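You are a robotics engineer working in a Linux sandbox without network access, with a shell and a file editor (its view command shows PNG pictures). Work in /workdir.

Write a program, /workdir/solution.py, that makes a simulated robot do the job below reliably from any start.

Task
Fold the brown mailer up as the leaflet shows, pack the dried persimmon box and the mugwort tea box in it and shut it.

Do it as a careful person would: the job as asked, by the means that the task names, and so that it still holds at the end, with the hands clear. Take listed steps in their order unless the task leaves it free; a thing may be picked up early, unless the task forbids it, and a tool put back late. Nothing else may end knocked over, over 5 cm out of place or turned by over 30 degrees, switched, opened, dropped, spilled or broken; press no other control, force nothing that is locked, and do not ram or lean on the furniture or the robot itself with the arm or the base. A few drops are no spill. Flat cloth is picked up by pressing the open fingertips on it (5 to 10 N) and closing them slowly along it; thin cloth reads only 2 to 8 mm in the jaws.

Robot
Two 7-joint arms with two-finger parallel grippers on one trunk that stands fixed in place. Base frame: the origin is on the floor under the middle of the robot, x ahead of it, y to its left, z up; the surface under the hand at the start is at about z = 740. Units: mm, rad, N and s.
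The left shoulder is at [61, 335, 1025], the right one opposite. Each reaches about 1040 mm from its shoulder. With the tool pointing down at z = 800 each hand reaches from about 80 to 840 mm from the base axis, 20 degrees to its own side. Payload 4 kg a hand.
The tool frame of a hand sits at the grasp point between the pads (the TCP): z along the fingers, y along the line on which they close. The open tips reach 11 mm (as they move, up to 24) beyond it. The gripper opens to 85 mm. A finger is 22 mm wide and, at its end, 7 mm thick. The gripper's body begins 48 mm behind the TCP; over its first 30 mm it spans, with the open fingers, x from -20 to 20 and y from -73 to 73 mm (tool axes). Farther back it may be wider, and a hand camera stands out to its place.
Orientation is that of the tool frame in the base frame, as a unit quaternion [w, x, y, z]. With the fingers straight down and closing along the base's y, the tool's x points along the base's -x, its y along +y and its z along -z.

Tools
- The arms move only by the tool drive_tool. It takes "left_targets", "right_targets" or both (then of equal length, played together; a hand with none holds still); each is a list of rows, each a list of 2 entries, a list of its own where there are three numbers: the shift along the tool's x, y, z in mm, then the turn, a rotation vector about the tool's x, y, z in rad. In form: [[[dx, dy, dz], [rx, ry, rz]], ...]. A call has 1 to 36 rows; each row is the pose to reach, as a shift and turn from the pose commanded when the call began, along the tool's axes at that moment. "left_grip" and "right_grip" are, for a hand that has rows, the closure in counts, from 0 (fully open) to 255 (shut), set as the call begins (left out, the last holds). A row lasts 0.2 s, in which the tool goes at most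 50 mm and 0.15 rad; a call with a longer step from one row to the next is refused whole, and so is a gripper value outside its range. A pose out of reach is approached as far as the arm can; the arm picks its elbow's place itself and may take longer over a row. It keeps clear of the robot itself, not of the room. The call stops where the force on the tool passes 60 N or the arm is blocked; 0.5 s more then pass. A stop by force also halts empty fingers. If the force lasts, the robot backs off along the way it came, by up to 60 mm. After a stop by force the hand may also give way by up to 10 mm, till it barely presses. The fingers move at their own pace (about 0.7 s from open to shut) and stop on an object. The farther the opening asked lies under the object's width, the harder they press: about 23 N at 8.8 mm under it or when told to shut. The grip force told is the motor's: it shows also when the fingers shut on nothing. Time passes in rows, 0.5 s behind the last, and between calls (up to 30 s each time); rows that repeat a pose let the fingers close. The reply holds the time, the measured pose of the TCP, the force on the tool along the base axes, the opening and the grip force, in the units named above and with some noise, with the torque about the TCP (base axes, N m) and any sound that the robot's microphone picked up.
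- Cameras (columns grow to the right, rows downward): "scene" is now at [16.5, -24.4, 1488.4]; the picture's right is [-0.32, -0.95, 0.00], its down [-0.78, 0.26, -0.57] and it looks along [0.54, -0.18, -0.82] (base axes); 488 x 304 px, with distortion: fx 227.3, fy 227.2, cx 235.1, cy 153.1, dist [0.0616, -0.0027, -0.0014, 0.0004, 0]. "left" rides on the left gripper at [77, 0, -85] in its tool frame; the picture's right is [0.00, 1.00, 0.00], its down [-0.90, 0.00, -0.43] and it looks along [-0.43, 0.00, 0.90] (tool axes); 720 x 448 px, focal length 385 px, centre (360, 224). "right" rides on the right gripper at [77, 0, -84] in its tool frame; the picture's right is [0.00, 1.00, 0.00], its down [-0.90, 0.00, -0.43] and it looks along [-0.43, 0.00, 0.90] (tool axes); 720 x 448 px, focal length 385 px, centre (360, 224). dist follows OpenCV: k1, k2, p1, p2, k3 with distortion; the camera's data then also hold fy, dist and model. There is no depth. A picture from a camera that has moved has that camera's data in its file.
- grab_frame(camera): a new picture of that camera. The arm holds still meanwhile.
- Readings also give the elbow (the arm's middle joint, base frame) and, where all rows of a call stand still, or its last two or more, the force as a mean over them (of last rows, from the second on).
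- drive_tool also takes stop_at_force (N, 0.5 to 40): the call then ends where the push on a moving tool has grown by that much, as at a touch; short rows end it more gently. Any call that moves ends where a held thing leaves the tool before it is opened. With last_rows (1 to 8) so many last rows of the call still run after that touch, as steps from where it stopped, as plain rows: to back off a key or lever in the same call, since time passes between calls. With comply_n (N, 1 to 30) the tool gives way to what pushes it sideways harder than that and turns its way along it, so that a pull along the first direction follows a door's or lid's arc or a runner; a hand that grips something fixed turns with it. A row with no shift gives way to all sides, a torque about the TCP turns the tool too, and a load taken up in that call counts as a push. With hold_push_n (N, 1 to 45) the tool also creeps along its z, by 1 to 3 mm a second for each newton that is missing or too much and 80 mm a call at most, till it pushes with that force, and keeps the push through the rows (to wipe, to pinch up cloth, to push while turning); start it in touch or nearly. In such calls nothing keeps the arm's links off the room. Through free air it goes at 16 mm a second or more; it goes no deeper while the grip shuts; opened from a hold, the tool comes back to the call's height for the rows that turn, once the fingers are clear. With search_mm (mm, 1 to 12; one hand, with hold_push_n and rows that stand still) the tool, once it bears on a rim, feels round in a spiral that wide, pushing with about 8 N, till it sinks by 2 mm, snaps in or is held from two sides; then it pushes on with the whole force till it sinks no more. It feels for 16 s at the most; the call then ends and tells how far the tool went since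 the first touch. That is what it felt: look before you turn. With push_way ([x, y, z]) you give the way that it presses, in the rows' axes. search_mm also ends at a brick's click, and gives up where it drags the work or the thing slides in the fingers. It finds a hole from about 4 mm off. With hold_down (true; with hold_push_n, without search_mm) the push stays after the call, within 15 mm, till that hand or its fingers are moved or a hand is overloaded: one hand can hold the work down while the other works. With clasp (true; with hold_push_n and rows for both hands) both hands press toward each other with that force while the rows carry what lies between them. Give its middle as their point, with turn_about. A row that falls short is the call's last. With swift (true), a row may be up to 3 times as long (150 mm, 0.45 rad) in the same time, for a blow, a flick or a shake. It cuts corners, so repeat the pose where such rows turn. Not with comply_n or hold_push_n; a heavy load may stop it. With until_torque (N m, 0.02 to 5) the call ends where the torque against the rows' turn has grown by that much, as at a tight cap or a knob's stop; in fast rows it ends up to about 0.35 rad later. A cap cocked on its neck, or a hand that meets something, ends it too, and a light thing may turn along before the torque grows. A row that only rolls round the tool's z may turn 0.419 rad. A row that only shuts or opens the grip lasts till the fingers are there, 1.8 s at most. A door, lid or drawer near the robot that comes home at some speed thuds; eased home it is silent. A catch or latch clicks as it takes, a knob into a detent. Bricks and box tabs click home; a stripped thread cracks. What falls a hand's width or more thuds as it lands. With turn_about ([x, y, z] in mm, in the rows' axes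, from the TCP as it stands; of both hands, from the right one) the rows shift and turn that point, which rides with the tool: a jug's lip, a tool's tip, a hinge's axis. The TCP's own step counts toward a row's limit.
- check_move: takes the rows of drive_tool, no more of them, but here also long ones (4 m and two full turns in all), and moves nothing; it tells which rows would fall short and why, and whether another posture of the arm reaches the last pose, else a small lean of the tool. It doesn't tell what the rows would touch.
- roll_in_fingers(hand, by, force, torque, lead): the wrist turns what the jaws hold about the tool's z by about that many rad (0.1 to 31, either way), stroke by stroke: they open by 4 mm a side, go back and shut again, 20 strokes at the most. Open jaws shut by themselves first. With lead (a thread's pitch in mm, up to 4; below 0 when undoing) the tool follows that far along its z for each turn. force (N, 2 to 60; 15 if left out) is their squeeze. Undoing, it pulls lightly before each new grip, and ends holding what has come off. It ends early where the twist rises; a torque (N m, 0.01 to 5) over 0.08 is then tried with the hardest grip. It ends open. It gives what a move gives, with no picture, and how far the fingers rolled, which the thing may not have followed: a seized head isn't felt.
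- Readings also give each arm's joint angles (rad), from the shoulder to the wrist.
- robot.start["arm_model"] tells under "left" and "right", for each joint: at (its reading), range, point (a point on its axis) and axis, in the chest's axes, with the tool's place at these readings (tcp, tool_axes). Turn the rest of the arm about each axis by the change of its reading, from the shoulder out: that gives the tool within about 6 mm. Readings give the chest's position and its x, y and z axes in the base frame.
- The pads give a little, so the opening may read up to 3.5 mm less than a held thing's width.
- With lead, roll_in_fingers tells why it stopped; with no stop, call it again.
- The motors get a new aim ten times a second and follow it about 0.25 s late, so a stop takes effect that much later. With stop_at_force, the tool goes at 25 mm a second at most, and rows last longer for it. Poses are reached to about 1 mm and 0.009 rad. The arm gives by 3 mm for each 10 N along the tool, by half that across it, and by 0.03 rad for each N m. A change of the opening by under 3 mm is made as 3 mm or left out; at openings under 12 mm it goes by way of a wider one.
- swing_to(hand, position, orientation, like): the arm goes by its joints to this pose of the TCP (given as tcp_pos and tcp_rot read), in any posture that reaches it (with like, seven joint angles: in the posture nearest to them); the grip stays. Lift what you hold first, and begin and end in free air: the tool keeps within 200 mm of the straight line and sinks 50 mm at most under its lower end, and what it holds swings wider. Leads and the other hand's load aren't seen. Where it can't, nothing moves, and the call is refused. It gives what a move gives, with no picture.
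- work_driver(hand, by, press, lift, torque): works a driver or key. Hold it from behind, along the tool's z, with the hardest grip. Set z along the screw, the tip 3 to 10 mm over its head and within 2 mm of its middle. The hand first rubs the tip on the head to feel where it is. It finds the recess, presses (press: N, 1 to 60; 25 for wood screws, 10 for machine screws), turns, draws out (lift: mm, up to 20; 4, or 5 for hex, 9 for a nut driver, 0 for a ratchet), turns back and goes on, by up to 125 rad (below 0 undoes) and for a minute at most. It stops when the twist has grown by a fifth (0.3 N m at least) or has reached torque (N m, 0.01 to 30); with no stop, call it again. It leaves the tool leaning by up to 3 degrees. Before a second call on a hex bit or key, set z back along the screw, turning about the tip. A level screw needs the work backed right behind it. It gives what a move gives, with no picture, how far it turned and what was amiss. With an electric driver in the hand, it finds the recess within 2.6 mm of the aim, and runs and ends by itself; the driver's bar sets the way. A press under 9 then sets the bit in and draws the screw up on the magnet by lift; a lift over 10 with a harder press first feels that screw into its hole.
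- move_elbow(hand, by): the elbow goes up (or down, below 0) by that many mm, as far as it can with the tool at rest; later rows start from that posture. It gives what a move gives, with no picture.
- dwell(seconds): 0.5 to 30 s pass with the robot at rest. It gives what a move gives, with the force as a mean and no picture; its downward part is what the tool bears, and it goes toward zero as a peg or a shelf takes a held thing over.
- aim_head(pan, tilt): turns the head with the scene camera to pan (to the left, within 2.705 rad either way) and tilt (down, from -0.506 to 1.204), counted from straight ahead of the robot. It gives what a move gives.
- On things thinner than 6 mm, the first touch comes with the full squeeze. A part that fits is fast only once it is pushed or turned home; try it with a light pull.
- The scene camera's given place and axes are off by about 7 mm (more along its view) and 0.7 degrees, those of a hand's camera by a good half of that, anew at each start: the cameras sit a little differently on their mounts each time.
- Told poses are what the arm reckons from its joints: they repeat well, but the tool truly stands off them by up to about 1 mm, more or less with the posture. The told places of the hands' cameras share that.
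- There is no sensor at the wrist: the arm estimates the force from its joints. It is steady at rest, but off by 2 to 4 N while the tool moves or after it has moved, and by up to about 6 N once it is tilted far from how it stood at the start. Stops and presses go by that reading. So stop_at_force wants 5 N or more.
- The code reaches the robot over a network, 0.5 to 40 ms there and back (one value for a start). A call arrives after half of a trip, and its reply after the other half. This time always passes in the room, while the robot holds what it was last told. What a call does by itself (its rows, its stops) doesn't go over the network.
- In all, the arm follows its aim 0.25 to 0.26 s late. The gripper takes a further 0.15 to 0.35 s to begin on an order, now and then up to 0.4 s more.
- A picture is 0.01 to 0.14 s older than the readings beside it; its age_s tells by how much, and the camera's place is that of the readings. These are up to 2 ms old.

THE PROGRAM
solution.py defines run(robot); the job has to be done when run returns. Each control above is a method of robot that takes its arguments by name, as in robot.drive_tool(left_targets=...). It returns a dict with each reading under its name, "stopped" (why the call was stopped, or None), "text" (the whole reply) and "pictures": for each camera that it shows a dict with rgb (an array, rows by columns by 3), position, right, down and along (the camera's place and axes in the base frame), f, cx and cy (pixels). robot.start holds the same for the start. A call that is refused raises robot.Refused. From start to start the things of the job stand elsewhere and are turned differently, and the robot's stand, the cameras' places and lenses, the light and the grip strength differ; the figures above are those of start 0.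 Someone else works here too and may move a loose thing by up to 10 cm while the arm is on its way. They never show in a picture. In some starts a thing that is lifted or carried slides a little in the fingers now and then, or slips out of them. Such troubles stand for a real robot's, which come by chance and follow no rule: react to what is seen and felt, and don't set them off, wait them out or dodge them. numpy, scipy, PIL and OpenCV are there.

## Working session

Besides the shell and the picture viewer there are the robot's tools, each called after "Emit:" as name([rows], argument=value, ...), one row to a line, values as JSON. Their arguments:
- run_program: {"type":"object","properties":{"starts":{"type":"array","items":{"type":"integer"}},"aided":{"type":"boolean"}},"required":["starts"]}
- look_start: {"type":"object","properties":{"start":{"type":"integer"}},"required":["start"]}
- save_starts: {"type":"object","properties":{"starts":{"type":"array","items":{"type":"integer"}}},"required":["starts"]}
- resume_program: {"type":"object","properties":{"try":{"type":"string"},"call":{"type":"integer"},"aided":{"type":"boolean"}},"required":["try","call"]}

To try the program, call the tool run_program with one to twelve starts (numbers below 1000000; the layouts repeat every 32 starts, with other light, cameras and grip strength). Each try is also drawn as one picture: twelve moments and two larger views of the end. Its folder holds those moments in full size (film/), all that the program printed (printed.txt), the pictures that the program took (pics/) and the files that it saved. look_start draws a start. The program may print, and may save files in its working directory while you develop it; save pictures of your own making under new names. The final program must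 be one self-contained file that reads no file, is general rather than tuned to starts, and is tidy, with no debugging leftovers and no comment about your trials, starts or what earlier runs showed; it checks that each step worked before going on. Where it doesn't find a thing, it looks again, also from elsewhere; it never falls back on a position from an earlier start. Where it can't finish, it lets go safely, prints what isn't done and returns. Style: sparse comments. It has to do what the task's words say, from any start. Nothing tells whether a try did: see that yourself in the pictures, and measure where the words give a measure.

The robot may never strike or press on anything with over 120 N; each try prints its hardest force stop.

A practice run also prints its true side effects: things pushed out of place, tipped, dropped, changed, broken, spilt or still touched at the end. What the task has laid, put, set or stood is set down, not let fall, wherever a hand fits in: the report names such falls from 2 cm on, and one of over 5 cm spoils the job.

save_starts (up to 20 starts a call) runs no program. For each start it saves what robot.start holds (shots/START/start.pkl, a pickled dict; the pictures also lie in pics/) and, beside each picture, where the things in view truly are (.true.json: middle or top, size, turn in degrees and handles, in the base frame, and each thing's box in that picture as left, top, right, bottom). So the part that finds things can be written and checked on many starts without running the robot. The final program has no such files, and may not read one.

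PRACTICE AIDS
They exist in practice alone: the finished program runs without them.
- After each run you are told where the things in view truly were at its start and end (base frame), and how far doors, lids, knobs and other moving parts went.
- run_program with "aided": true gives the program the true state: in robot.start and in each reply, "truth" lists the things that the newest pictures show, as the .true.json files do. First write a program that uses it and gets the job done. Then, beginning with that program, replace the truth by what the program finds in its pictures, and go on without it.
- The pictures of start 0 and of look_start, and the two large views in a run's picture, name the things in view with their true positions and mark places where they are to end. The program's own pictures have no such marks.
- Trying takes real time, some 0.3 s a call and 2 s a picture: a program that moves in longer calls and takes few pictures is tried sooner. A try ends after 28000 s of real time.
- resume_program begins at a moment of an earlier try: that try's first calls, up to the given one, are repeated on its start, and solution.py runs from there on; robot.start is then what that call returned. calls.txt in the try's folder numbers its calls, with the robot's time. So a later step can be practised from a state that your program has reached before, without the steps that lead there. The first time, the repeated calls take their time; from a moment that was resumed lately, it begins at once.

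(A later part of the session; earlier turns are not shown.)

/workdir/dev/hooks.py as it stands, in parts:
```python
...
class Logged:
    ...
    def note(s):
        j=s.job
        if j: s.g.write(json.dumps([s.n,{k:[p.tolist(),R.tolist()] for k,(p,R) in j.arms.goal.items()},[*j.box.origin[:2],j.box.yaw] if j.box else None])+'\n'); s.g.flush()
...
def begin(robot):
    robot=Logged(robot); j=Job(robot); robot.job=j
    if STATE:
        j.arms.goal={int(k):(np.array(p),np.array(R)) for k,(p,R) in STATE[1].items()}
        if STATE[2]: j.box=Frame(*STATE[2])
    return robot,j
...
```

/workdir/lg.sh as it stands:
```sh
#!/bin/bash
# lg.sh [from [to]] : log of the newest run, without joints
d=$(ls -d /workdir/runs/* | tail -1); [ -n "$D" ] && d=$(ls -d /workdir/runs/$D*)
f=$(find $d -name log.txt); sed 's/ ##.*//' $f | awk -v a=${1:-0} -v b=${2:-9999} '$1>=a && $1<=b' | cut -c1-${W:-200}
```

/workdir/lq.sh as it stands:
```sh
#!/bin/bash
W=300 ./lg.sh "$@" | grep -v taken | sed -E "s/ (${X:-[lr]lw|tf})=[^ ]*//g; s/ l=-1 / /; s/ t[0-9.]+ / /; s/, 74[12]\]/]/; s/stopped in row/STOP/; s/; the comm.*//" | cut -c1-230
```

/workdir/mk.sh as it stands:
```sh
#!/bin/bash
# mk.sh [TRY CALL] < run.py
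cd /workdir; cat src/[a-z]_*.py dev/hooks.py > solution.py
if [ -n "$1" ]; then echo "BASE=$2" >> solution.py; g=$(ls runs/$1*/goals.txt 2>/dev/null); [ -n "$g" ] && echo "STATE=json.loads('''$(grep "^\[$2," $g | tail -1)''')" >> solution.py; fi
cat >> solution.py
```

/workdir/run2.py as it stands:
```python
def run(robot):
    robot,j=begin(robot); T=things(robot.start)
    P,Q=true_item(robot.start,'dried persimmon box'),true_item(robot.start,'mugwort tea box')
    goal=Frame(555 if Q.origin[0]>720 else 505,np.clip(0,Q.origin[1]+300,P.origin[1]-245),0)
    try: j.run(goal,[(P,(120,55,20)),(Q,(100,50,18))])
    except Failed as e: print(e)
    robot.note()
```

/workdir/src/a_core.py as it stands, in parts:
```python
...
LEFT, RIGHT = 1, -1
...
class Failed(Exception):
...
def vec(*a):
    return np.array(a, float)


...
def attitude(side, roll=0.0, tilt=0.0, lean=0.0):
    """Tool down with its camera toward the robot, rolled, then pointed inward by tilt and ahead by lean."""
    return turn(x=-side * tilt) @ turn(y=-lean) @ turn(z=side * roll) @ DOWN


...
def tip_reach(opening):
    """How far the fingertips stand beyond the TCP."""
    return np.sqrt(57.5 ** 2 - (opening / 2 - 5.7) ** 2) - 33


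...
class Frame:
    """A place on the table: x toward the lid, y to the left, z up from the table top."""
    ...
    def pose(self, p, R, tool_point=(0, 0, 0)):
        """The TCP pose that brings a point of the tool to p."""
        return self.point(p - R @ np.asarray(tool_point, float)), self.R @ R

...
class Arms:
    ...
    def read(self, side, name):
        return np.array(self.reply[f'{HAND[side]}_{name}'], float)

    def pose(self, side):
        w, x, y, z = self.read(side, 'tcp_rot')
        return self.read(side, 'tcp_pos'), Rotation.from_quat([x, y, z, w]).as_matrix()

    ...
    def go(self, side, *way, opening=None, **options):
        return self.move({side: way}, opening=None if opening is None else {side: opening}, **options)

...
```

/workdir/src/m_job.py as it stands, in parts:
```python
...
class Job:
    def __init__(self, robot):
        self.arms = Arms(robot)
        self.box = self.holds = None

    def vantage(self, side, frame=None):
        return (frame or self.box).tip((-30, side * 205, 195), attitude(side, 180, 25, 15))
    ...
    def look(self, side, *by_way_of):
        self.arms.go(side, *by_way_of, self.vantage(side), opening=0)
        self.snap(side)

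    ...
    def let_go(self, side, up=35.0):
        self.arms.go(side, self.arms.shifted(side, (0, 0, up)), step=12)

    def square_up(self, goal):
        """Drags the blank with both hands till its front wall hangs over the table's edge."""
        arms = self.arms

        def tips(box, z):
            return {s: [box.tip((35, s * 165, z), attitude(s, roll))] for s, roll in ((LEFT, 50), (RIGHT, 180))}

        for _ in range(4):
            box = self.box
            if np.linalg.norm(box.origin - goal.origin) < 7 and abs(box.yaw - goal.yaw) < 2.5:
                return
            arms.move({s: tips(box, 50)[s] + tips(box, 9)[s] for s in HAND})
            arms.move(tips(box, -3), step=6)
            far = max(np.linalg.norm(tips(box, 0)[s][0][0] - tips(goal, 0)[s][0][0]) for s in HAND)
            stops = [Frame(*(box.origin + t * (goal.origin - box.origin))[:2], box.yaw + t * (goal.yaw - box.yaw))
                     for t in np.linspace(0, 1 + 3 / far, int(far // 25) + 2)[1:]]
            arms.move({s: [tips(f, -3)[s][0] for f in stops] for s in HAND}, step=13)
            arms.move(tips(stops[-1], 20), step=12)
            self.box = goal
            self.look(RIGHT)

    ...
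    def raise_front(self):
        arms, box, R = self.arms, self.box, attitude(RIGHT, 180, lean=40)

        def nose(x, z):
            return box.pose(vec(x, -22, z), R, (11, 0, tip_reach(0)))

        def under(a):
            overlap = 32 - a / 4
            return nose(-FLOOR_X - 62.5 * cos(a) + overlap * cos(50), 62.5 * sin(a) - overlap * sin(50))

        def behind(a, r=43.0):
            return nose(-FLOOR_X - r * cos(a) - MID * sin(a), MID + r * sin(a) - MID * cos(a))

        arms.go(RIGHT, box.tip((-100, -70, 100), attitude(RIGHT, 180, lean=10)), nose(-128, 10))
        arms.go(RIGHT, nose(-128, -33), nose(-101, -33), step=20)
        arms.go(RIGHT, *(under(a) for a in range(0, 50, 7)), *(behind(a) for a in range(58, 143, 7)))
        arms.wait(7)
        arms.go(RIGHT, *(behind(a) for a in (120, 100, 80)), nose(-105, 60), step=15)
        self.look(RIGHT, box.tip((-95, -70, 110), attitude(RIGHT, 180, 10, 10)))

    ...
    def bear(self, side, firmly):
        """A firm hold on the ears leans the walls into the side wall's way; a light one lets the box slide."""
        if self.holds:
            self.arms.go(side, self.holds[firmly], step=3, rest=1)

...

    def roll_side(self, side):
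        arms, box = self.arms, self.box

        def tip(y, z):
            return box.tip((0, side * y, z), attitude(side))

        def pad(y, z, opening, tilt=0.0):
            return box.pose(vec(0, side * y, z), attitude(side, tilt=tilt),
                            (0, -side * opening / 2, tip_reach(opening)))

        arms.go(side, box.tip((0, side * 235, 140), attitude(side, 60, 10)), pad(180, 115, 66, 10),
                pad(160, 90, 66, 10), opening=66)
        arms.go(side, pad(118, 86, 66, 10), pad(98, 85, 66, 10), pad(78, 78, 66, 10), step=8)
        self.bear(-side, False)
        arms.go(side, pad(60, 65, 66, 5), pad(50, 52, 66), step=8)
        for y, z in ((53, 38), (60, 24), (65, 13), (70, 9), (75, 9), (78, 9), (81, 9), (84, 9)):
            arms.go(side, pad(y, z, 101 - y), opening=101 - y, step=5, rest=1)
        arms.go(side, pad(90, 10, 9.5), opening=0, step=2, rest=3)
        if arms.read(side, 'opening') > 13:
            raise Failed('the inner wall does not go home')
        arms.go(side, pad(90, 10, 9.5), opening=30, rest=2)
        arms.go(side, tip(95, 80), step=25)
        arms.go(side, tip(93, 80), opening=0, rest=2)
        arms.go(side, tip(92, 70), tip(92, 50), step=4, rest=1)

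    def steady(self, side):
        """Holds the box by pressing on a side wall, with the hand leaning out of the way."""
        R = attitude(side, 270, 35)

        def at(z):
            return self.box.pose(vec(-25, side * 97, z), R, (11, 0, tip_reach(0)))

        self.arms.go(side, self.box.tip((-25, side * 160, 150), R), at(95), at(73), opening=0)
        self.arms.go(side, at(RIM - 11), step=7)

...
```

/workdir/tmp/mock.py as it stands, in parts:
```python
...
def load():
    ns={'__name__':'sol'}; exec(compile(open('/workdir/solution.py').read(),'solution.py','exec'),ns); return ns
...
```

```bash
cd /workdir && ./mk.sh 047_start25 129 <<'EOF'
DEC=0
def run(robot):
    robot,self=begin(robot); arms=self.arms; box=self.box; side=LEFT
    def tip(y, z):
        return box.tip((0, side * y, z), attitude(side))
    def pad(y, z, opening, tilt=0.0):
        return box.pose(vec(0, side * y, z), attitude(side, tilt=tilt), (0, -side * opening / 2, tip_reach(opening)))
    try:
        arms.go(RIGHT, self.box.tip((0, -100, 62), attitude(RIGHT, 270), 60), opening=60, step=5)
        for y, z in ((75, 9), (78, 9), (81, 9), (84, 9)):
            arms.go(side, pad(y, z, 101 - y), opening=101 - y, step=5, rest=1)
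        arms.go(side, pad(90, 10, 9.5), opening=0, step=2, rest=3)
        arms.go(side, pad(90, 10, 9.5), opening=14, rest=2)
        arms.go(side, pad(90, 10, 9.5), opening=30, rest=2)
        arms.go(side, tip(95, 80), step=25)
        arms.go(side, tip(93, 80), opening=0, rest=2)
        arms.go(side, tip(92, 70), tip(92, 50), step=4, rest=1)
    except Failed as e: print(e)
    robot.note()
EOF
```

```text
(no output)
```

Emit:
resume_program(try="047_start25", call=129, aided=true)

```text
start 25: the program ran to its end; ended at 280 s after 12 calls; force stops 0; side effects: parcel left roll is still touched; picture: runs/048_start25/film.png
truly, at the start (base frame, mm): brown mailer middle [602.0, 36.0, 741.0], turned -115.0 degrees; dried persimmon box middle [680.0, 395.0, 750.0], turned -90.0 degrees; brown mailer inside top [605.0, 34.0, 743.0], turned -115.0 degrees; mugwort tea box middle [677.0, -261.0, 749.0], turned -94.0 degrees; brown mailer right inner wall middle [517.0, -144.0, 741.0], turned to 0.0 degrees (shut 90.0, open 0.0); brown mailer right wall top middle [532.0, -113.0, 741.0], turned to 0.0 degrees (shut 90.0, open 0.0); brown mailer right outer wall middle [546.0, -82.0, 741.0], turned to -0.0 degrees (shut 90.0, open 0.0); brown mailer right back ear middle [631.0, -112.0, 741.0], turned to 0.0 degrees (shut 90.0, open 0.0); brown mailer right front ear middle [469.0, -36.0, 741.0], turned to -0.0 degrees (shut 90.0, open 0.0); brown mailer left front ear middle [573.0, 184.0, 741.0], turned to -0.0 degrees (shut 90.0, open 0.0); brown mailer right lid wing middle [718.0, -141.0, 741.0], turned to 0.0 degrees (shut 90.0, open 0.0); brown mailer front wall middle [520.0, 74.0, 741.0], turned to 0.0 degrees (shut 90.0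, open 0.0); brown mailer back wall middle [684.0, -3.0, 741.0], turned to -0.0 degrees (shut 90.0, open 0.0); brown mailer left wall top middle [672.0, 185.0, 741.0], turned to 0.0 degrees (shut 90.0, open 0.0); brown mailer left outer wall middle [657.0, 153.0, 741.0], turned to -0.0 degrees (shut 90.0, open 0.0); brown mailer left inner wall middle [687.0, 216.0, 741.0], turned to 0.0 degrees (shut 90.0, open 0.0)
truly, at the end (base frame, mm): brown mailer middle [515.0, 35.0, 741.0], turned -89.0 degrees; dried persimmon box middle [680.0, 395.0, 750.0], turned -90.0 degrees; brown mailer inside top [519.0, 35.0, 743.0], turned -89.0 degrees; mugwort tea box middle [677.0, -261.0, 749.0], turned -94.0 degrees; brown mailer left wall top middle [514.0, 130.0, 805.0], turned to 88.4 degrees (shut 90.0, open 0.0); brown mailer left inner wall middle [514.0, 126.0, 774.0], turned to 91.2 degrees (shut 90.0, open 0.0); brown mailer left outer wall middle [514.0, 133.0, 773.0], turned to 90.4 degrees (shut 90.0, open 0.0); brown mailer right front ear middle [482.0, -62.0, 773.0], turned to 85.6 degrees (shut 90.0, open 0.0); brown mailer right back ear middle [553.0, -60.0, 774.0], turned to 88.4 degrees (shut 90.0, open 0.0); brown mailer left back ear middle [550.0, 130.0, 774.0], turned to 90.9 degrees (shut 90.0, open 0.0); brown mailer right outer wall middle [517.0, -95.0, 742.0], turned to 0.2 degrees (shut 90.0, open 0.0); brown mailer left lid wing middle [594.0, 147.0, 860.0], turned to 0.1 degrees (shut 90.0, open 0.0); brown mailer right lid wing middle [597.0, -74.0, 860.0], turned to 1.3 degrees (shut 90.0, open 0.0); brown mailer right wall top middle [518.0, -130.0, 742.0], turned to -0.1 degrees (shut 90.0, open 0.0); brown mailer front wall middle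 [455.0, 34.0, 773.0], turned to 87.3 degrees (shut 90.0, open 0.0); brown mailer back wall middle [577.0, 36.0, 773.0], turned to 84.1 degrees (shut 90.0, open 0.0)
truly, parts that move: brown mailer right inner wall turns from 90 (shut) to 0 (open) degrees: 0 at the start, 0 to 0.2 on the way, 0.2 at the end; brown mailer right wall top turns from 90 (shut) to 0 (open) degrees: 0 at the start, -0.1 to 0 on the way, -0.1 at the end; brown mailer right outer wall turns from 90 (shut) to 0 (open) degrees: -0 at the start, -0 to 0.4 on the way, 0.2 at the end; brown mailer right back ear turns from 90 (shut) to 0 (open) degrees: 0 at the start, 0 to 91.8 on the way, 88.4 at the end; brown mailer right front ear turns from 90 (shut) to 0 (open) degrees: -0 at the start, -0 to 91.9 on the way, 85.6 at the end; brown mailer left front ear turns from 90 (shut) to 0 (open) degrees: -0 at the start, -0 to 90.1 on the way, 90.1 at the end; brown mailer right lid wing turns from 90 (shut) to 0 (open) degrees: 0 at the start, 0 to 5.5 on the way, 1.3 at the end; brown mailer front wall turns from 90 (shut) to 0 (open) degrees: 0 at the start, 0 to 92.3 on the way, 87.3 at the end
```

```bash
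cd /workdir; X='l|tf|[lr]lw' ./lq.sh | grep -v -E 'peel|press' | cut -c1-190
```

```text
130 run:678 R[0.6 -100.9 62.2] F[1 1 1] o60/0 bw=86 fw=86 lbe=90 lfe=90 liw=59 low=90 lwt=98 rbe=88 rfe=89 M[515, 37] 1 0 
131 run:680 L[-0.1 86.0 9.5] F[-1 1 2] o26/3 bw=85 fw=85 lbe=89 lfe=89 liw=70 low=89 lwt=93 rbe=89 rfe=89 M[515, 34] 1 0 
132 run:680 L[-0.2 86.8 9.6] F[0 -1 4] o24/13 bw=84 fw=85 lbe=89 lfe=89 liw=78 low=89 lwt=88 rbe=89 rfe=90 M[515, 34] 1 0 
133 run:680 L[-0.9 89.0 8.2] F[0 -1 1] o20/0 bw=84 fw=84 lbe=90 lfe=90 liw=105 low=90 lwt=70 rbe=88 rfe=88 M[515, 32] 1 0 STOP 2 (left hand): the held thing left the tool
134 run:680 L[0.5 91.0 9.4] F[0 -1 0] o20/0 R[0.4 -100.0 63.0] F[0 1 1] o60/1 bw=84 fw=84 lbe=90 lfe=90 liw=105 low=90 lwt=70 rbe=89 rfe=89 M[515, 32] 1 0 
135 run:680 L[0.2 92.1 8.9] F[0 -2 0] o17/0 bw=84 fw=84 lbe=90 lfe=90 liw=105 low=90 lwt=70 rbe=89 rfe=89 M[515, 33] 1 0 
136 run:681 L[-0.1 95.1 9.4] F[0 0 0] o9/40 bw=84 fw=84 lbe=90 lfe=90 liw=110 low=90 lwt=70 rbe=89 rfe=86 M[515, 35] 1 0 
137 run:682 L[-0.1 95.0 9.5] F[1 0 0] o14/0 bw=84 fw=84 lbe=90 lfe=90 liw=101 low=90 lwt=78 rbe=88 rfe=86 M[515, 35] 1 0 
138 run:683 L[-0.1 95.0 10.3] F[1 0 0] o30/0 bw=84 fw=84 lbe=90 lfe=90 liw=101 low=90 lwt=78 rbe=88 rfe=86 M[515, 35] 1 0 
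139 run:684 L[0.1 95.0 80.6] F[1 -1 -1] o30/0 lbe=90 lfe=90 liw=101 low=90 lwt=78 rbe=88 rfe=86 M[515, 35] 1 0 
140 run:685 L[0.1 92.8 80.0] F[0 0 -1] o0/31 lbe=90 lfe=90 liw=100 low=90 lwt=79 rbe=88 rfe=86 M[515, 35] 1 0 
141 run:686 L[0.4 90.2 64.8] F[-5 2 30] o0/31 fw=87 lbe=91 lfe=90 liw=91 low=90 lwt=88 rbe=88 rfe=86 M[515, 35] 1 0 heard: click, click
```

```bash
cd /workdir && cat tmp/mock.py; tail -3 runs/041_start5/log.txt | cut -c1-700; grep -E '^(163|164|165|169) ' runs/047_start25/log.txt | sed 's/.*##//'; grep -E '^(136|137|138|139|143) ' runs/034_start4/log.txt | sed 's/.*##//'; python3 -c "
import pickle
d=pickle.load(open('shots/0/start.pkl','rb'))
print([j['range'] for j in d['arm_model']['right']['joints']] if 'joints' in d['arm_model']['right'] else d['arm_model']['right'])"
```

```text
import sys,os,pickle,numpy as np,json
np.set_printoptions(precision=2,suppress=True,linewidth=150)
G={}; exec(open('/workdir/src/core0.py').read(),G); exec(open('/workdir/src/kin0.py').read(),G)
class Mock:
    class Refused(Exception): pass
    def __init__(s,n):
        s.start=pickle.load(open(f'/workdir/shots/{n}/start.pkl','rb')); s.start['truth']=json.load(open(f'/workdir/shots/{n}/pics/000_scene.true.json'))
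        s.A={h:G['Arm'](G['ARM_MODEL'][h]) for h in('left','right')}
        s.q={h:np.array(s.start[h+'_joint angles']) for h in s.A}; s.n=0; s.t=0
        s.c={h:(np.array(s.start[h+'_tcp_pos']),G['q2R'](s.start['%s_tcp_rot'%h])) for h in s.A}; s.o={h:85. for h in s.A}; s.hook=None
    def reply(s):
        d=dict(s.start,truth=s.start.get('truth')); d['text']=''; d['stopped']=None; d['time']=round(s.t,1); s.n+=1
        for h in s.A: d[h+'_tcp_pos']=s.c[h][0].tolist(); d[h+'_tcp_rot']=G['R2q'](s.c[h][1]); d[h+'_joint angles']=s.q[h].tolist(); d[h+'_opening']=s.o[h]
        return d
    def where(s):
        fr=sys._getframe(2)
        while fr.f_code.co_name in('move','go','grip','wait','call','press','let_go'): fr=fr.f_back
        return f'{fr.f_code.co_name}:{fr.f_lineno}'
    def drive_tool(s,**k):
        n=max(len(k.get(h+'_targets',[])) for h in s.A); s.t+=0.5+0.2*n; base=dict(s.c); worst={h:(9,0) for h in s.A}
        for h in s.A:
            if h+'_grip' in k: s.o[h]=85*(1-k[h+'_grip']/255)
        for i in range(n):
            for h in s.A:
                if h+'_targets' not in k: continue
                d,w=k[h+'_targets'][i]; p0,R0=base[h]; new=(p0+R0@d,R0@G['rv'](w))
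                assert np.linalg.norm(new[0]-s.c[h][0])<50 and np.linalg.norm(G['lg'](new[1].T@s.c[h][1]))<0.15,s.where()
                s.c[h]=new; s.q[h],e=s.A[h].ik(*s.c[h],s.q[h],24,0.15); m=s.A[h].margin(s.q[h])
                worst[h]=min(worst[h],(m.min() if e<1 else -1,int(m.argmin())+1))
            if s.hook: s.hook(s,s.where())
        for h in s.A:
            if worst[h][0]<0.12: print('!!!',s.n+1,s.where(),h,'margin %.2f joint %d'%worst[h],s.c[h][0],s.q[h])
        return s.reply()
    def swing_to(s,hand,position,orientation,like):
        s.c[hand]=(np.array(position),G['q2R'](orientation)); s.q[hand],e=s.A[hand].ik(*s.c[hand],like,80,0.15); print('swing',hand,s.q[hand],round(e,1)); s.t+=3; return s.reply()
    def grab_frame(s,camera): return dict(s.reply(),pictures=s.start['pictures'])
    def dwell(s,seconds): s.t+=seconds; return s.reply()
    def __getattr__(s,n): return lambda **k:s.reply()
def load():
    ns={'__name__':'sol'}; exec(compile(open('/workdir/solution.py').read(),'solution.py','exec'),ns); return ns
if __name__=='__main__':
    os.makedirs('/tmp/mk',exist_ok=True); os.chdir('/tmp/mk'); ns=load(); m=Mock(int(sys.argv[1])); tf=ns['true_frame']; ns['true_frame']=lambda o:tf(o) if m.n<10 else m.box(); J=ns['Job']; I=J.__init__
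    def init(j,r): I(j,r); m.box=lambda:j.box
    J.__init__=init
    ns['run'](m); print('calls',m.n,'time',round(m.t))
147 look:257 t283.8 R[-30.3 -205.8 195.3] F[0 -1 -2] o0/21 bw=90 fw=90 lbe=103 lfe=101 liw=86 low=58 lwt=33 l=-1 rbe=76 rlw=2 M[517, 0, 741] 2 0  ## [-0.056, 0.995, -1.061, 1.548, 0.932, 1.148, 1.909][-0.951, 0.841, -1.553, 1.981, -2.328, -0.792, 2.224]
148 look:258 tNone bw=90 fw=90 lbe=103 lfe=101 liw=86 low=58 lwt=33 l=-1 rbe=76 rlw=2 M[517, 0, 741] 2 0 taken ## NoneNone
149 roll_side:445 t287.0 R[-12.8 -225.3 168.5] F[-1 0 -1] o66/0 bw=90 fw=91 lbe=102 lfe=101 liw=86 low=58 lwt=33 l=-1 riw=17 rlw=2 M[517, 0, 741] 2 0 right hand out of reach, approached as far as the arm can: row 10 (row 10: joint 7 at its end (1 is at the shoulder); short by 2.0 mm and 0.087 rad) ## [-0.056, 0.995, -1.061, 1.548, 0.932, 1.148, 1.909][-0.487, 1.628, -2.311, 1.792, -1.665, -2.0, 3.061]
 [-0.143, 0.965, -1.049, 1.606, 0.915, 1.117, 1.986][-0.422, 1.323, -1.611, 1.681, 1.264, 1.415, 1.887]
 [-0.143, 0.965, -1.049, 1.606, 0.915, 1.117, 1.986][-0.229, 1.337, -1.567, 1.59, 1.297, 1.389, 1.789]
 [-0.143, 0.965, -1.049, 1.606, 0.915, 1.117, 1.986][-0.023, 1.314, -1.45, 1.443, 1.299, 1.491, 1.751]
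 [-0.143, 0.965, -1.049, 1.606, 0.915, 1.117, 1.986][-0.026, 1.368, -1.415, 1.471, 1.353, 1.44, 1.731]
 [0.058, 0.913, -0.871, 1.527, 0.766, 1.059, 1.965][-0.229, 0.695, -0.62, 1.679, 0.482, 0.929, 2.625]
 [0.058, 0.913, -0.871, 1.527, 0.766, 1.059, 1.965][-0.328, 0.749, -0.71, 1.71, 0.401, 0.82, 2.704]
 [0.058, 0.913, -0.871, 1.527, 0.766, 1.059, 1.965][-0.122, 0.778, -0.658, 1.674, 0.396, 0.789, 2.555]
 [0.058, 0.913, -0.871, 1.527, 0.766, 1.059, 1.965][0.129, 0.806, -0.525, 1.597, 0.489, 0.869, 2.361]
 [0.058, 0.913, -0.871, 1.527, 0.766, 1.058, 1.965][0.147, 0.864, -0.49, 1.621, 0.531, 0.787, 2.328]
{'at': [-0.62169, 0.58695, -1.33849, 1.47585, 0.57002, 1.5221, 2.43805], 'range': [[-3.05433, 3.05433], [-2.19911, 2.19911], [-3.05433, 3.05433], [0.03491, 2.53073], [-3.05433, 3.05433], [-2.04204, 2.04204], [-3.05433, 3.05433]], 'point': [[60.0, -330.0, -128.4], [56.9, -334.4, 0.0], [147.9, -407.4, 175.2], [239.3, -471.1, 353.8], [394.7, -332.3, 347.2], [475.4, -263.8, 342.1], [475.3, -263.6, 174.6]], 'axis': [[0.0, 0.0, 1.0], [0.5825, 0.8129, 0.0], [-0.4502, 0.3226, -0.8326], [-0.5245, 0.6591, 0.539], [-0.762, -0.6458, 0.0481], [-0.6465, 0.7629, 0.0001], [-0.0005, -0.0005, 1.0]], 'slides': [False, False, False, False, False, False, False], 'tcp': [475.4, -263.5, 32.6], 'tool_axes': [[-1.0, 0.0005, -0.0005], [0.0005, 1.0, 0.0005], [0.0005, 0.0005, -1.0]]}
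```

```bash
cd /workdir && cat > tmp/jj.py <<'EOF'
import sys,re,json
for d in sys.argv[1:]:
    print(d); last=[None,None]
    for l in open(f'/workdir/runs/{d}/log.txt'):
        q=re.findall(r'\[[^\]]*\]',l.split('##')[1])
        if len(q)<2: continue
        for i in (0,1):
            v=json.loads(q[i])
            if v!=last[i] and (v[5]<0.35 or abs(v[6])>2.85 or abs(v[4])>2.2 or v[5]>1.95 or v[1]>1.9) and (last[i] is None or max(abs(a-b) for a,b in zip(v,last[i]))>0.15): print('  ',*l.split()[:2],'LR'[i],v)
            last[i]=v
EOF
python3 tmp/jj.py 041_start5 041_start3 041_start25 047_start25 040_start4 | cut -c1-110
```

```text
041_start5
   45 raise_front:358 R [1.637, 0.878, 0.511, 2.274, -1.197, -0.316, -0.136]
   46 raise_front:359 R [1.466, 0.984, 0.379, 2.224, -1.004, -0.426, -0.302]
   47 raise_front:360 R [1.396, 0.845, 0.567, 2.142, -1.023, -0.232, -0.045]
   49 raise_front:362 R [1.47, 0.695, 0.372, 2.248, -1.503, -0.415, 0.328]
   50 look:257 R [-0.941, 0.543, -1.283, 2.044, -2.827, -0.567, 2.639]
   52 fold_ears:368 R [-1.094, 1.466, -1.403, 1.972, -2.499, -0.787, 2.775]
   53 fold_ears:380 R [-1.054, 1.581, -1.325, 1.977, -2.342, -0.719, 2.737]
   55 fold_ears:382 R [-0.73, 1.541, -1.293, 1.868, -2.318, -0.534, 2.578]
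   57 fold_ears:384 R [-0.97, 1.611, -1.377, 1.794, -2.379, -0.82, 2.779]
   58 fold_ears:380 R [-0.754, 1.674, -1.494, 1.349, -2.405, -1.056, 2.876]
   60 fold_ears:382 R [-0.665, 1.627, -1.407, 1.639, -2.304, -0.726, 2.618]
   62 fold_ears:384 R [-0.864, 1.665, -1.463, 1.574, -2.365, -0.955, 2.801]
   63 look:257 R [-0.967, 0.855, -1.576, 1.99, -2.309, -0.805, 2.215]
   67 hold_floor:395 R [-0.07, 0.894, -0.775, 1.655, -2.615, -0.716, 0.757]
   75 fold_ears:382 L [-0.595, 1.25, -0.925, 1.957, -0.344, 0.265, 0.442]
   93 hold_ears:406 R [0.063, 0.789, -0.691, 1.534, -2.587, -1.025, 0.705]
   128 look:257 R [-0.967, 0.86, -1.576, 1.986, -2.307, -0.808, 2.222]
   130 lift_flap:389 R [-0.436, 0.99, -1.101, 1.714, -2.157, -1.103, 2.182]
   135 look:257 R [-0.955, 0.843, -1.564, 1.984, -2.314, -0.794, 2.21]
   137 crease_side:425 R [-0.731, 1.136, -1.285, 1.728, -2.258, -1.0, 2.424]
   138 crease_side:426 R [-0.771, 1.295, -1.255, 1.751, -2.201, -0.88, 2.478]
   139 crease_side:427 R [-0.717, 1.461, -1.459, 1.761, -2.398, -0.712, 2.527]
   140 crease_side:428 R [-0.899, 1.618, -1.431, 1.698, -2.375, -0.871, 2.749]
   141 crease_side:429 R [-0.766, 1.522, -1.438, 1.754, -2.375, -0.737, 2.59]
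   146 crease_side:432 R [-0.897, 1.435, -1.436, 1.714, -2.374, -0.932, 2.653]
   147 look:257 R [-0.951, 0.841, -1.553, 1.981, -2.328, -0.792, 2.224]
   149 roll_side:445 R [-0.487, 1.628, -2.311, 1.792, -1.665, -2.0, 3.061]
041_start3
   45 raise_front:358 R [1.648, 1.025, 0.88, 2.389, 0.222, -0.368, -1.41]
   47 raise_front:360 R [1.367, 0.944, 0.846, 2.192, 0.365, -0.3, -1.311]
   49 raise_front:362 R [1.611, 0.848, 0.929, 2.353, 0.269, -0.241, -1.293]
   75 fold_ears:382 L [-0.433, 1.255, -0.904, 1.796, -0.433, 0.278, 0.412]
041_start25
   51 raise_front:358 R [1.112, 0.857, -0.255, 2.131, 1.656, 0.857, -2.855]
047_start25
040_start4
```

```bash
cd /workdir && python3 - <<'EOF'
s=open('src/m_job.py').read()
def rep(a,b):
    global s
    assert s.count(a)==1,(a,s.count(a))
    s=s.replace(a,b)
rep("arms, box, R = self.arms, self.box, attitude(RIGHT, 180, lean=40)","arms, box, R = self.arms, self.box, attitude(RIGHT, lean=40)")
rep("return box.pose(vec(x, -22, z), R, (11, 0, tip_reach(0)))","return box.pose(vec(x, -30, z), R, (-11, 0, tip_reach(0)))")
rep("arms.go(RIGHT, box.tip((-100, -70, 100), attitude(RIGHT, 180, lean=10)), nose(-128, 10))",
    "aside = box.tip((-90, -140, 140), attitude(RIGHT, 30, 5, 10))\n        arms.go(RIGHT, aside, nose(-128, 45), nose(-128, 10))")
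rep("self.look(RIGHT, box.tip((-95, -70, 110), attitude(RIGHT, 180, 10, 10)))","self.look(RIGHT, nose(-105, 95), aside)")
rep("""            stops = [Frame(*(box.origin + t * (goal.origin - box.origin))[:2], box.yaw + t * (goal.yaw - box.yaw))
""","""            stops = [Frame(*(box.origin + t * (goal.origin - box.origin))[:2], box.yaw + 1.15 * t * (goal.yaw - box.yaw))
""")
a=s.index('    def roll_side'); b=s.index('    def steady')
s=s[:a]+'''    def roll_side(self, side):
        """One finger tucks the inner wall down while the other follows the outer wall; then the jaws squeeze both."""
        arms, box = self.arms, self.box

        def tip(y, z):
            return box.tip((0, side * y, z), attitude(side))

        def pad(y, z, opening, tilt=0.0, roll=0.0):
            return box.pose(vec(0, side * y, z), attitude(side, roll, tilt), (0, -side * opening / 2, tip_reach(opening)))

        arms.go(side, box.tip((0, side * 235, 140), attitude(side, 60, 10)), pad(180, 115, 66, 10, 20),
                pad(160, 90, 66, 10, 15), opening=66)
        arms.go(side, pad(118, 86, 66, 10, 5), pad(98, 85, 66, 10), pad(78, 78, 66, 10), step=8)
        self.bear(-side, False)
        arms.go(side, pad(60, 65, 66, 5), pad(50, 52, 66), step=8)
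        for y, z in ((53, 38), (60, 24), (65, 13), (70, 9)):
            arms.go(side, pad(y, z, 101 - y), opening=101 - y, step=5, rest=1)
        self.unhand(-side)
        arms.go(side, pad(90, 10, 9.5), opening=0, step=2.5, rest=3)
        if arms.read(side, 'opening') > 13:
            raise Failed('the inner wall does not go home')
        arms.go(side, pad(90, 10, 9.5), opening=30, rest=2)
        arms.go(side, tip(95, 80), step=25)
        arms.go(side, tip(88, 80), opening=0, rest=2)
        arms.go(side, tip(88, 70), tip(88, 50), step=4, rest=1)

    def unhand(self, side):
        if self.holds:
            self.arms.go(side, self.box.tip((0, side * 97, 66), attitude(side, 270), 60), opening=60, step=6)
        else:
            self.let_go(side)
        self.holds = None

'''+s[b:]
rep("""        self.holds = None
        arms.go(RIGHT, self.box.tip((0, -97, 62), attitude(RIGHT, 270), 60), opening=60, step=5)
""","")
open('src/m_job.py','w').write(s)
EOF
./mk.sh < run2.py; python3 tmp/mock.py 5 2>&1 | tail -20
```

```text
swing right [-0.22  0.54 -0.77  1.42  0.06  1.15  1.9 ] 0.0
swing left [-0.49  0.4  -0.58  1.89 -0.34  0.65  0.16] 0.0
calls 238 time 466
```

Emit:
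run_program(starts=[5,3,25,12], aided=true)

```text
start 5: the program ran to its end; ended at 465 s after 222 calls; force stops 0; side effects: parcel right roll is still touched; picture: runs/049_start5/film.png
truly, at the start (base frame, mm): brown mailer middle [561.0, 10.0, 741.0], turned -129.0 degrees; dried persimmon box middle [649.0, 379.0, 750.0], turned -88.0 degrees; brown mailer inside top [564.0, 7.0, 743.0], turned -129.0 degrees; mugwort tea box middle [677.0, -316.0, 749.0], turned -91.0 degrees; brown mailer right back ear middle [554.0, -141.0, 741.0], turned to 0.0 degrees (shut 90.0, open 0.0); brown mailer right inner wall middle [436.0, -145.0, 741.0], turned to 0.0 degrees (shut 90.0, open 0.0); brown mailer right wall top middle [458.0, -119.0, 741.0], turned to -0.0 degrees (shut 90.0, open 0.0); brown mailer right outer wall middle [480.0, -91.0, 741.0], turned to -0.0 degrees (shut 90.0, open 0.0); brown mailer right lid wing middle [632.0, -189.0, 741.0], turned to 0.0 degrees (shut 90.0, open 0.0); brown mailer left front ear middle [568.0, 160.0, 741.0], turned to -0.0 degrees (shut 90.0, open 0.0); brown mailer right front ear middle [416.0, -29.0, 741.0], turned to -0.0 degrees (shut 90.0, open 0.0); brown mailer back wall middle [632.0, -47.0, 741.0], turned to -0.0 degrees (shut 90.0, open 0.0); brown mailer front wall middle [491.0, 66.0, 741.0], turned to 0.0 degrees (shut 90.0, open 0.0); brown mailer lid middle [701.0, -103.0, 741.0], turned to -0.0 degrees (shut 90.0, open 0.0); brown mailer left outer wall middle [643.0, 111.0, 741.0], turned to -0.0 degrees (shut 90.0, open 0.0); brown mailer left wall top middle [665.0, 138.0, 741.0], turned to 0.0 degrees (shut 90.0, open 0.0)
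truly, at the end (base frame, mm): brown mailer middle [511.0, -14.0, 741.0], turned -112.0 degrees; dried persimmon box middle [617.0, 339.0, 750.0], turned -90.0 degrees; brown mailer inside top [515.0, -16.0, 743.0], turned -112.0 degrees; mugwort tea box middle [519.0, -14.0, 752.0], turned -109.0 degrees; brown mailer right wall top middle [475.0, -102.0, 804.0], turned to 92.6 degrees (shut 90.0, open 0.0); brown mailer right front ear middle [445.0, -90.0, 772.0], turned to 90.1 degrees (shut 90.0, open 0.0); brown mailer right outer wall middle [474.0, -105.0, 773.0], turned to 90.4 degrees (shut 90.0, open 0.0); brown mailer right inner wall middle [477.0, -99.0, 773.0], turned to 86.7 degrees (shut 90.0, open 0.0); brown mailer right lid wing middle [513.0, -134.0, 862.0], turned to 8.3 degrees (shut 90.0, open 0.0); brown mailer right back ear middle [505.0, -114.0, 771.0], turned to 90.1 degrees (shut 90.0, open 0.0); brown mailer left lid wing middle [599.0, 69.0, 862.0], turned to 0.1 degrees (shut 90.0, open 0.0); brown mailer front wall middle [456.0, 8.0, 773.0], turned to 89.5 degrees (shut 90.0, open 0.0); brown mailer lid middle [557.0, -33.0, 861.0], turned to 7.8 degrees (shut 90.0, open 0.0); brown mailer back wall middle [565.0, -37.0, 773.0], turned to 90.5 degrees (shut 90.0, open 0.0); brown mailer tuck flap middle [525.0, -20.0, 925.0], turned to 66.4 degrees (shut 90.0, open 0.0); brown mailer left wall top middle [547.0, 74.0, 804.0], turned to 92.2 degrees (shut 90.0, open 0.0)
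truly, parts that move: brown mailer right back ear turns from 90 (shut) to 0 (open) degrees: 0 at the start, -1.3 to 155.8 on the way, 90.1 at the end; brown mailer right inner wall turns from 90 (shut) to 0 (open) degrees: 0 at the start, 0 to 107.8 on the way, 86.7 at the end; brown mailer right wall top turns from 90 (shut) to 0 (open) degrees: -0 at the start, -0.1 to 99.2 on the way, 92.6 at the end; brown mailer right outer wall turns from 90 (shut) to 0 (open) degrees: -0 at the start, -0.1 to 90.4 on the way, 90.4 at the end; brown mailer right lid wing turns from 90 (shut) to 0 (open) degrees: 0 at the start, -9.6 to 71.6 on the way, 8.3 at the end; brown mailer left front ear turns from 90 (shut) to 0 (open) degrees: -0 at the start, -0 to 158.8 on the way, 89.5 at the end; brown mailer right front ear turns from 90 (shut) to 0 (open) degrees: -0 at the start, -0 to 155.3 on the way, 90.1 at the end; brown mailer back wall turns from 90 (shut) to 0 (open) degrees: -0 at the start, -0 to 134.9 on the way, 90.5 at the end
a pose is out of reach

start 3: the program ran to its end; ended at 537 s after 244 calls; force stops 0; side effects: none; picture: runs/049_start3/film.png
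truly, at the start (base frame, mm): brown mailer middle [618.0, -201.0, 741.0], turned -72.0 degrees; dried persimmon box middle [730.0, 195.0, 750.0], turned -90.0 degrees; brown mailer inside top [622.0, -200.0, 743.0], turned -72.0 degrees; mugwort tea box middle [730.0, -475.0, 749.0], turned -90.0 degrees; brown mailer right front ear middle [571.0, -344.0, 741.0], turned to -0.0 degrees (shut 90.0, open 0.0); brown mailer front wall middle [532.0, -229.0, 741.0], turned to 0.0 degrees (shut 90.0, open 0.0); brown mailer left inner wall middle [556.0, -12.0, 741.0], turned to 0.0 degrees (shut 90.0, open 0.0); brown mailer right outer wall middle [658.0, -325.0, 741.0], turned to -0.0 degrees (shut 90.0, open 0.0); brown mailer right wall top middle [669.0, -358.0, 741.0], turned to 0.0 degrees (shut 90.0, open 0.0); brown mailer left wall top middle [567.0, -44.0, 741.0], turned to 0.0 degrees (shut 90.0, open 0.0); brown mailer right inner wall middle [680.0, -391.0, 741.0], turned to 0.0 degrees (shut 90.0, open 0.0); brown mailer left outer wall middle [578.0, -78.0, 741.0], turned to -0.0 degrees (shut 90.0, open 0.0); brown mailer left back ear middle [665.0, -58.0, 741.0], turned to 0.0 degrees (shut 90.0, open 0.0); brown mailer left front ear middle [496.0, -114.0, 741.0], turned to -0.0 degrees (shut 90.0, open 0.0); brown mailer right back ear middle [740.0, -289.0, 741.0], turned to 0.0 degrees (shut 90.0, open 0.0); brown mailer left lid wing middle [755.0, -40.0, 741.0], turned to 0.0 degrees (shut 90.0, open 0.0)
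truly, at the end (base frame, mm): brown mailer middle [612.0, -51.0, 741.0], turned -93.0 degrees; dried persimmon box middle [616.0, -53.0, 753.0], turned -94.0 degrees; brown mailer inside top [616.0, -51.0, 743.0], turned -93.0 degrees; mugwort tea box middle [617.0, -51.0, 772.0], turned -94.0 degrees; brown mailer right lid wing middle [673.0, -165.0, 862.0], turned to 0.9 degrees (shut 90.0, open 0.0); brown mailer right wall top middle [606.0, -146.0, 804.0], turned to 93.0 degrees (shut 90.0, open 0.0); brown mailer right outer wall middle [606.0, -149.0, 773.0], turned to 89.6 degrees (shut 90.0, open 0.0); brown mailer left wall top middle [617.0, 44.0, 804.0], turned to 92.7 degrees (shut 90.0, open 0.0); brown mailer left lid wing middle [662.0, 32.0, 865.0], turned to 94.5 degrees (shut 90.0, open 0.0); brown mailer right inner wall middle [606.0, -142.0, 773.0], turned to 86.3 degrees (shut 90.0, open 0.0); brown mailer right front ear middle [573.0, -144.0, 772.0], turned to 89.5 degrees (shut 90.0, open 0.0); brown mailer right back ear middle [639.0, -148.0, 772.0], turned to 89.5 degrees (shut 90.0, open 0.0); brown mailer tuck flap middle [683.0, -55.0, 945.0], turned to 20.3 degrees (shut 90.0, open 0.0); brown mailer left front ear middle [584.0, 46.0, 772.0], turned to 89.5 degrees (shut 90.0, open 0.0); brown mailer left outer wall middle [617.0, 48.0, 773.0], turned to 89.6 degrees (shut 90.0, open 0.0); brown mailer left inner wall middle [617.0, 40.0, 773.0], turned to 86.6 degrees (shut 90.0, open 0.0)
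truly, parts that move: brown mailer right front ear turns from 90 (shut) to 0 (open) degrees: -0 at the start, -0 to 156.5 on the way, 89.5 at the end; brown mailer front wall turns from 90 (shut) to 0 (open) degrees: 0 at the start, 0 to 131.1 on the way, 89.6 at the end; brown mailer left inner wall turns from 90 (shut) to 0 (open) degrees: 0 at the start, 0 to 109.4 on the way, 86.6 at the end; brown mailer right outer wall turns from 90 (shut) to 0 (open) degrees: -0 at the start, -0.1 to 90.4 on the way, 89.6 at the end; brown mailer right wall top turns from 90 (shut) to 0 (open) degrees: 0 at the start, 0 to 98.9 on the way, 93 at the end; brown mailer left wall top turns from 90 (shut) to 0 (open) degrees: 0 at the start, -0.3 to 99.3 on the way, 92.7 at the end; brown mailer right inner wall turns from 90 (shut) to 0 (open) degrees: 0 at the start, 0 to 108.4 on the way, 86.3 at the end; brown mailer left outer wall turns from 90 (shut) to 0 (open) degrees: -0 at the start, -0.1 to 90.4 on the way, 89.6 at the end

start 25: the program ran to its end; ended at 520 s after 250 calls; force stops 0; side effects: none; picture: runs/049_start25/film.png
truly, at the start (base frame, mm): brown mailer middle [602.0, 36.0, 741.0], turned -115.0 degrees; dried persimmon box middle [680.0, 395.0, 750.0], turned -90.0 degrees; brown mailer inside top [605.0, 34.0, 743.0], turned -115.0 degrees; mugwort tea box middle [677.0, -261.0, 749.0], turned -94.0 degrees; brown mailer right inner wall middle [517.0, -144.0, 741.0], turned to 0.0 degrees (shut 90.0, open 0.0); brown mailer right wall top middle [532.0, -113.0, 741.0], turned to 0.0 degrees (shut 90.0, open 0.0); brown mailer right outer wall middle [546.0, -82.0, 741.0], turned to -0.0 degrees (shut 90.0, open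 0.0); brown mailer right back ear middle [631.0, -112.0, 741.0], turned to 0.0 degrees (shut 90.0, open 0.0); brown mailer right front ear middle [469.0, -36.0, 741.0], turned to -0.0 degrees (shut 90.0, open 0.0); brown mailer left front ear middle [573.0, 184.0, 741.0], turned to -0.0 degrees (shut 90.0, open 0.0); brown mailer right lid wing middle [718.0, -141.0, 741.0], turned to 0.0 degrees (shut 90.0, open 0.0); brown mailer front wall middle [520.0, 74.0, 741.0], turned to 0.0 degrees (shut 90.0, open 0.0); brown mailer back wall middle [684.0, -3.0, 741.0], turned to -0.0 degrees (shut 90.0, open 0.0); brown mailer left wall top middle [672.0, 185.0, 741.0], turned to 0.0 degrees (shut 90.0, open 0.0); brown mailer left outer wall middle [657.0, 153.0, 741.0], turned to -0.0 degrees (shut 90.0, open 0.0); brown mailer left inner wall middle [687.0, 216.0, 741.0], turned to 0.0 degrees (shut 90.0, open 0.0)
truly, at the end (base frame, mm): brown mailer middle [548.0, 40.0, 741.0], turned -85.0 degrees; dried persimmon box middle [642.0, 282.0, 750.0], turned -79.0 degrees; brown mailer inside top [552.0, 40.0, 743.0], turned -85.0 degrees; mugwort tea box middle [548.0, 40.0, 752.0], turned -87.0 degrees; brown mailer right lid wing middle [568.0, -69.0, 839.0], turned to -4.2 degrees (shut 90.0, open 0.0); brown mailer left lid wing middle [539.0, 124.0, 819.0], turned to 94.9 degrees (shut 90.0, open 0.0); brown mailer right wall top middle [556.0, -55.0, 804.0], turned to 94.4 degrees (shut 90.0, open 0.0); brown mailer left wall top middle [540.0, 135.0, 804.0], turned to 92.8 degrees (shut 90.0, open 0.0); brown mailer tuck flap middle [493.0, 35.0, 891.0], turned to -12.5 degrees (shut 90.0, open 0.0); brown mailer right outer wall middle [556.0, -58.0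, 773.0], turned to 89.6 degrees (shut 90.0, open 0.0); brown mailer right inner wall middle [555.0, -51.0, 773.0], turned to 84.9 degrees (shut 90.0, open 0.0); brown mailer left outer wall middle [540.0, 138.0, 773.0], turned to 89.6 degrees (shut 90.0, open 0.0); brown mailer left inner wall middle [541.0, 131.0, 773.0], turned to 86.6 degrees (shut 90.0, open 0.0); brown mailer lid middle [559.0, 41.0, 837.0], turned to 54.5 degrees (shut 90.0, open 0.0); brown mailer front wall middle [489.0, 35.0, 773.0], turned to 89.9 degrees (shut 90.0, open 0.0); brown mailer back wall middle [606.0, 45.0, 773.0], turned to 90.7 degrees (shut 90.0, open 0.0)
truly, parts that move: brown mailer right inner wall turns from 90 (shut) to 0 (open) degrees: 0 at the start, 0 to 106.2 on the way, 84.9 at the end; brown mailer right wall top turns from 90 (shut) to 0 (open) degrees: 0 at the start, -0.1 to 98.9 on the way, 94.4 at the end; brown mailer right outer wall turns from 90 (shut) to 0 (open) degrees: -0 at the start, -0.1 to 90.4 on the way, 89.6 at the end; brown mailer right back ear turns from 90 (shut) to 0 (open) degrees: 0 at the start, -5.5 to 154.7 on the way, 89.5 at the end; brown mailer right front ear turns from 90 (shut) to 0 (open) degrees: -0 at the start, -0 to 156.7 on the way, 89.5 at the end; brown mailer left front ear turns from 90 (shut) to 0 (open) degrees: -0 at the start, -0 to 154.1 on the way, 89.5 at the end; brown mailer right lid wing turns from 90 (shut) to 0 (open) degrees: 0 at the start, -26.6 to 72.5 on the way, -4.2 at the end; brown mailer front wall turns from 90 (shut) to 0 (open) degrees: 0 at the start, 0 to 133.4 on the way, 89.9 at the end

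start 12: the program ran to its end; ended at 535 s after 250 calls; force stops 0; side effects: none; picture: runs/049_start12/film.png
truly, at the start (base frame, mm): brown mailer middle [559.0, -45.0, 741.0], turned -124.0 degrees; dried persimmon box middle [678.0, 280.0, 750.0], turned -89.0 degrees; brown mailer inside top [563.0, -47.0, 743.0], turned -124.0 degrees; mugwort tea box middle [679.0, -375.0, 749.0], turned -91.0 degrees; brown mailer left front ear middle [552.0, 105.0, 741.0], turned to -0.0 degrees (shut 90.0, open 0.0); brown mailer left outer wall middle [631.0, 63.0, 741.0], turned to -0.0 degrees (shut 90.0, open 0.0); brown mailer left wall top middle [651.0, 92.0, 741.0], turned to 0.0 degrees (shut 90.0, open 0.0); brown mailer front wall middle [484.0, 5.0, 741.0], turned to 0.0 degrees (shut 90.0, open 0.0); brown mailer left inner wall middle [670.0, 121.0, 741.0], turned to 0.0 degrees (shut 90.0, open 0.0); brown mailer right wall top middle [468.0, -182.0, 741.0], turned to -0.0 degrees (shut 90.0, open 0.0); brown mailer right inner wall middle [449.0, -211.0, 741.0], turned to 0.0 degrees (shut 90.0, open 0.0); brown mailer right outer wall middle [487.0, -153.0, 741.0], turned to -0.0 degrees (shut 90.0, open 0.0); brown mailer right back ear middle [567.0, -195.0, 741.0], turned to 0.0 degrees (shut 90.0, open 0.0); brown mailer right front ear middle [418.0, -97.0, 741.0], turned to -0.0 degrees (shut 90.0, open 0.0); brown mailer left back ear middle [701.0, 6.0, 741.0], turned to 0.0 degrees (shut 90.0, open 0.0); brown mailer right lid wing middle [648.0, -237.0, 741.0], turned to 0.0 degrees (shut 90.0, open 0.0)
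truly, at the end (base frame, mm): brown mailer middle [553.0, 4.0, 741.0], turned -88.0 degrees; dried persimmon box middle [555.0, 3.0, 753.0], turned -89.0 degrees; brown mailer inside top [557.0, 4.0, 743.0], turned -88.0 degrees; mugwort tea box middle [705.0, -338.0, 749.0], turned -91.0 degrees; brown mailer right lid wing middle [568.0, -106.0, 839.0], turned to -4.1 degrees (shut 90.0, open 0.0); brown mailer left lid wing middle [548.0, 89.0, 819.0], turned to 95.4 degrees (shut 90.0, open 0.0); brown mailer right wall top middle [556.0, -91.0, 804.0], turned to 93.5 degrees (shut 90.0, open 0.0); brown mailer left wall top middle [550.0, 99.0, 804.0], turned to 92.2 degrees (shut 90.0, open 0.0); brown mailer tuck flap middle [497.0, 2.0, 890.0], turned to -10.0 degrees (shut 90.0, open 0.0); brown mailer right outer wall middle [556.0, -94.0, 773.0], turned to 89.6 degrees (shut 90.0, open 0.0); brown mailer left outer wall middle [550.0, 102.0, 773.0], turned to 89.6 degrees (shut 90.0, open 0.0); brown mailer right inner wall middle [556.0, -87.0, 773.0], turned to 85.9 degrees (shut 90.0, open 0.0); brown mailer left inner wall middle [550.0, 95.0, 773.0], turned to 87.2 degrees (shut 90.0, open 0.0); brown mailer lid middle [564.0, 4.0, 837.0], turned to 54.6 degrees (shut 90.0, open 0.0); brown mailer front wall middle [494.0, 2.0, 773.0], turned to 89.9 degrees (shut 90.0, open 0.0); brown mailer back wall middle [612.0, 6.0, 773.0], turned to 90.6 degrees (shut 90.0, open 0.0)
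truly, parts that move: brown mailer left front ear turns from 90 (shut) to 0 (open) degrees: -0 at the start, -0 to 154.7 on the way, 89.5 at the end; brown mailer left outer wall turns from 90 (shut) to 0 (open) degrees: -0 at the start, -0.1 to 90.4 on the way, 89.6 at the end; brown mailer left wall top turns from 90 (shut) to 0 (open) degrees: 0 at the start, 0 to 99 on the way, 92.2 at the end; brown mailer front wall turns from 90 (shut) to 0 (open) degrees: 0 at the start, 0 to 131.6 on the way, 89.9 at the end; brown mailer left inner wall turns from 90 (shut) to 0 (open) degrees: 0 at the start, 0 to 110.7 on the way, 87.2 at the end; brown mailer right wall top turns from 90 (shut) to 0 (open) degrees: -0 at the start, -0.1 to 99.1 on the way, 93.5 at the end; brown mailer right inner wall turns from 90 (shut) to 0 (open) degrees: 0 at the start, 0 to 109.4 on the way, 85.9 at the end; brown mailer right outer wall turns from 90 (shut) to 0 (open) degrees: -0 at the start, -0.1 to 90.4 on the way, 89.6 at the end
```

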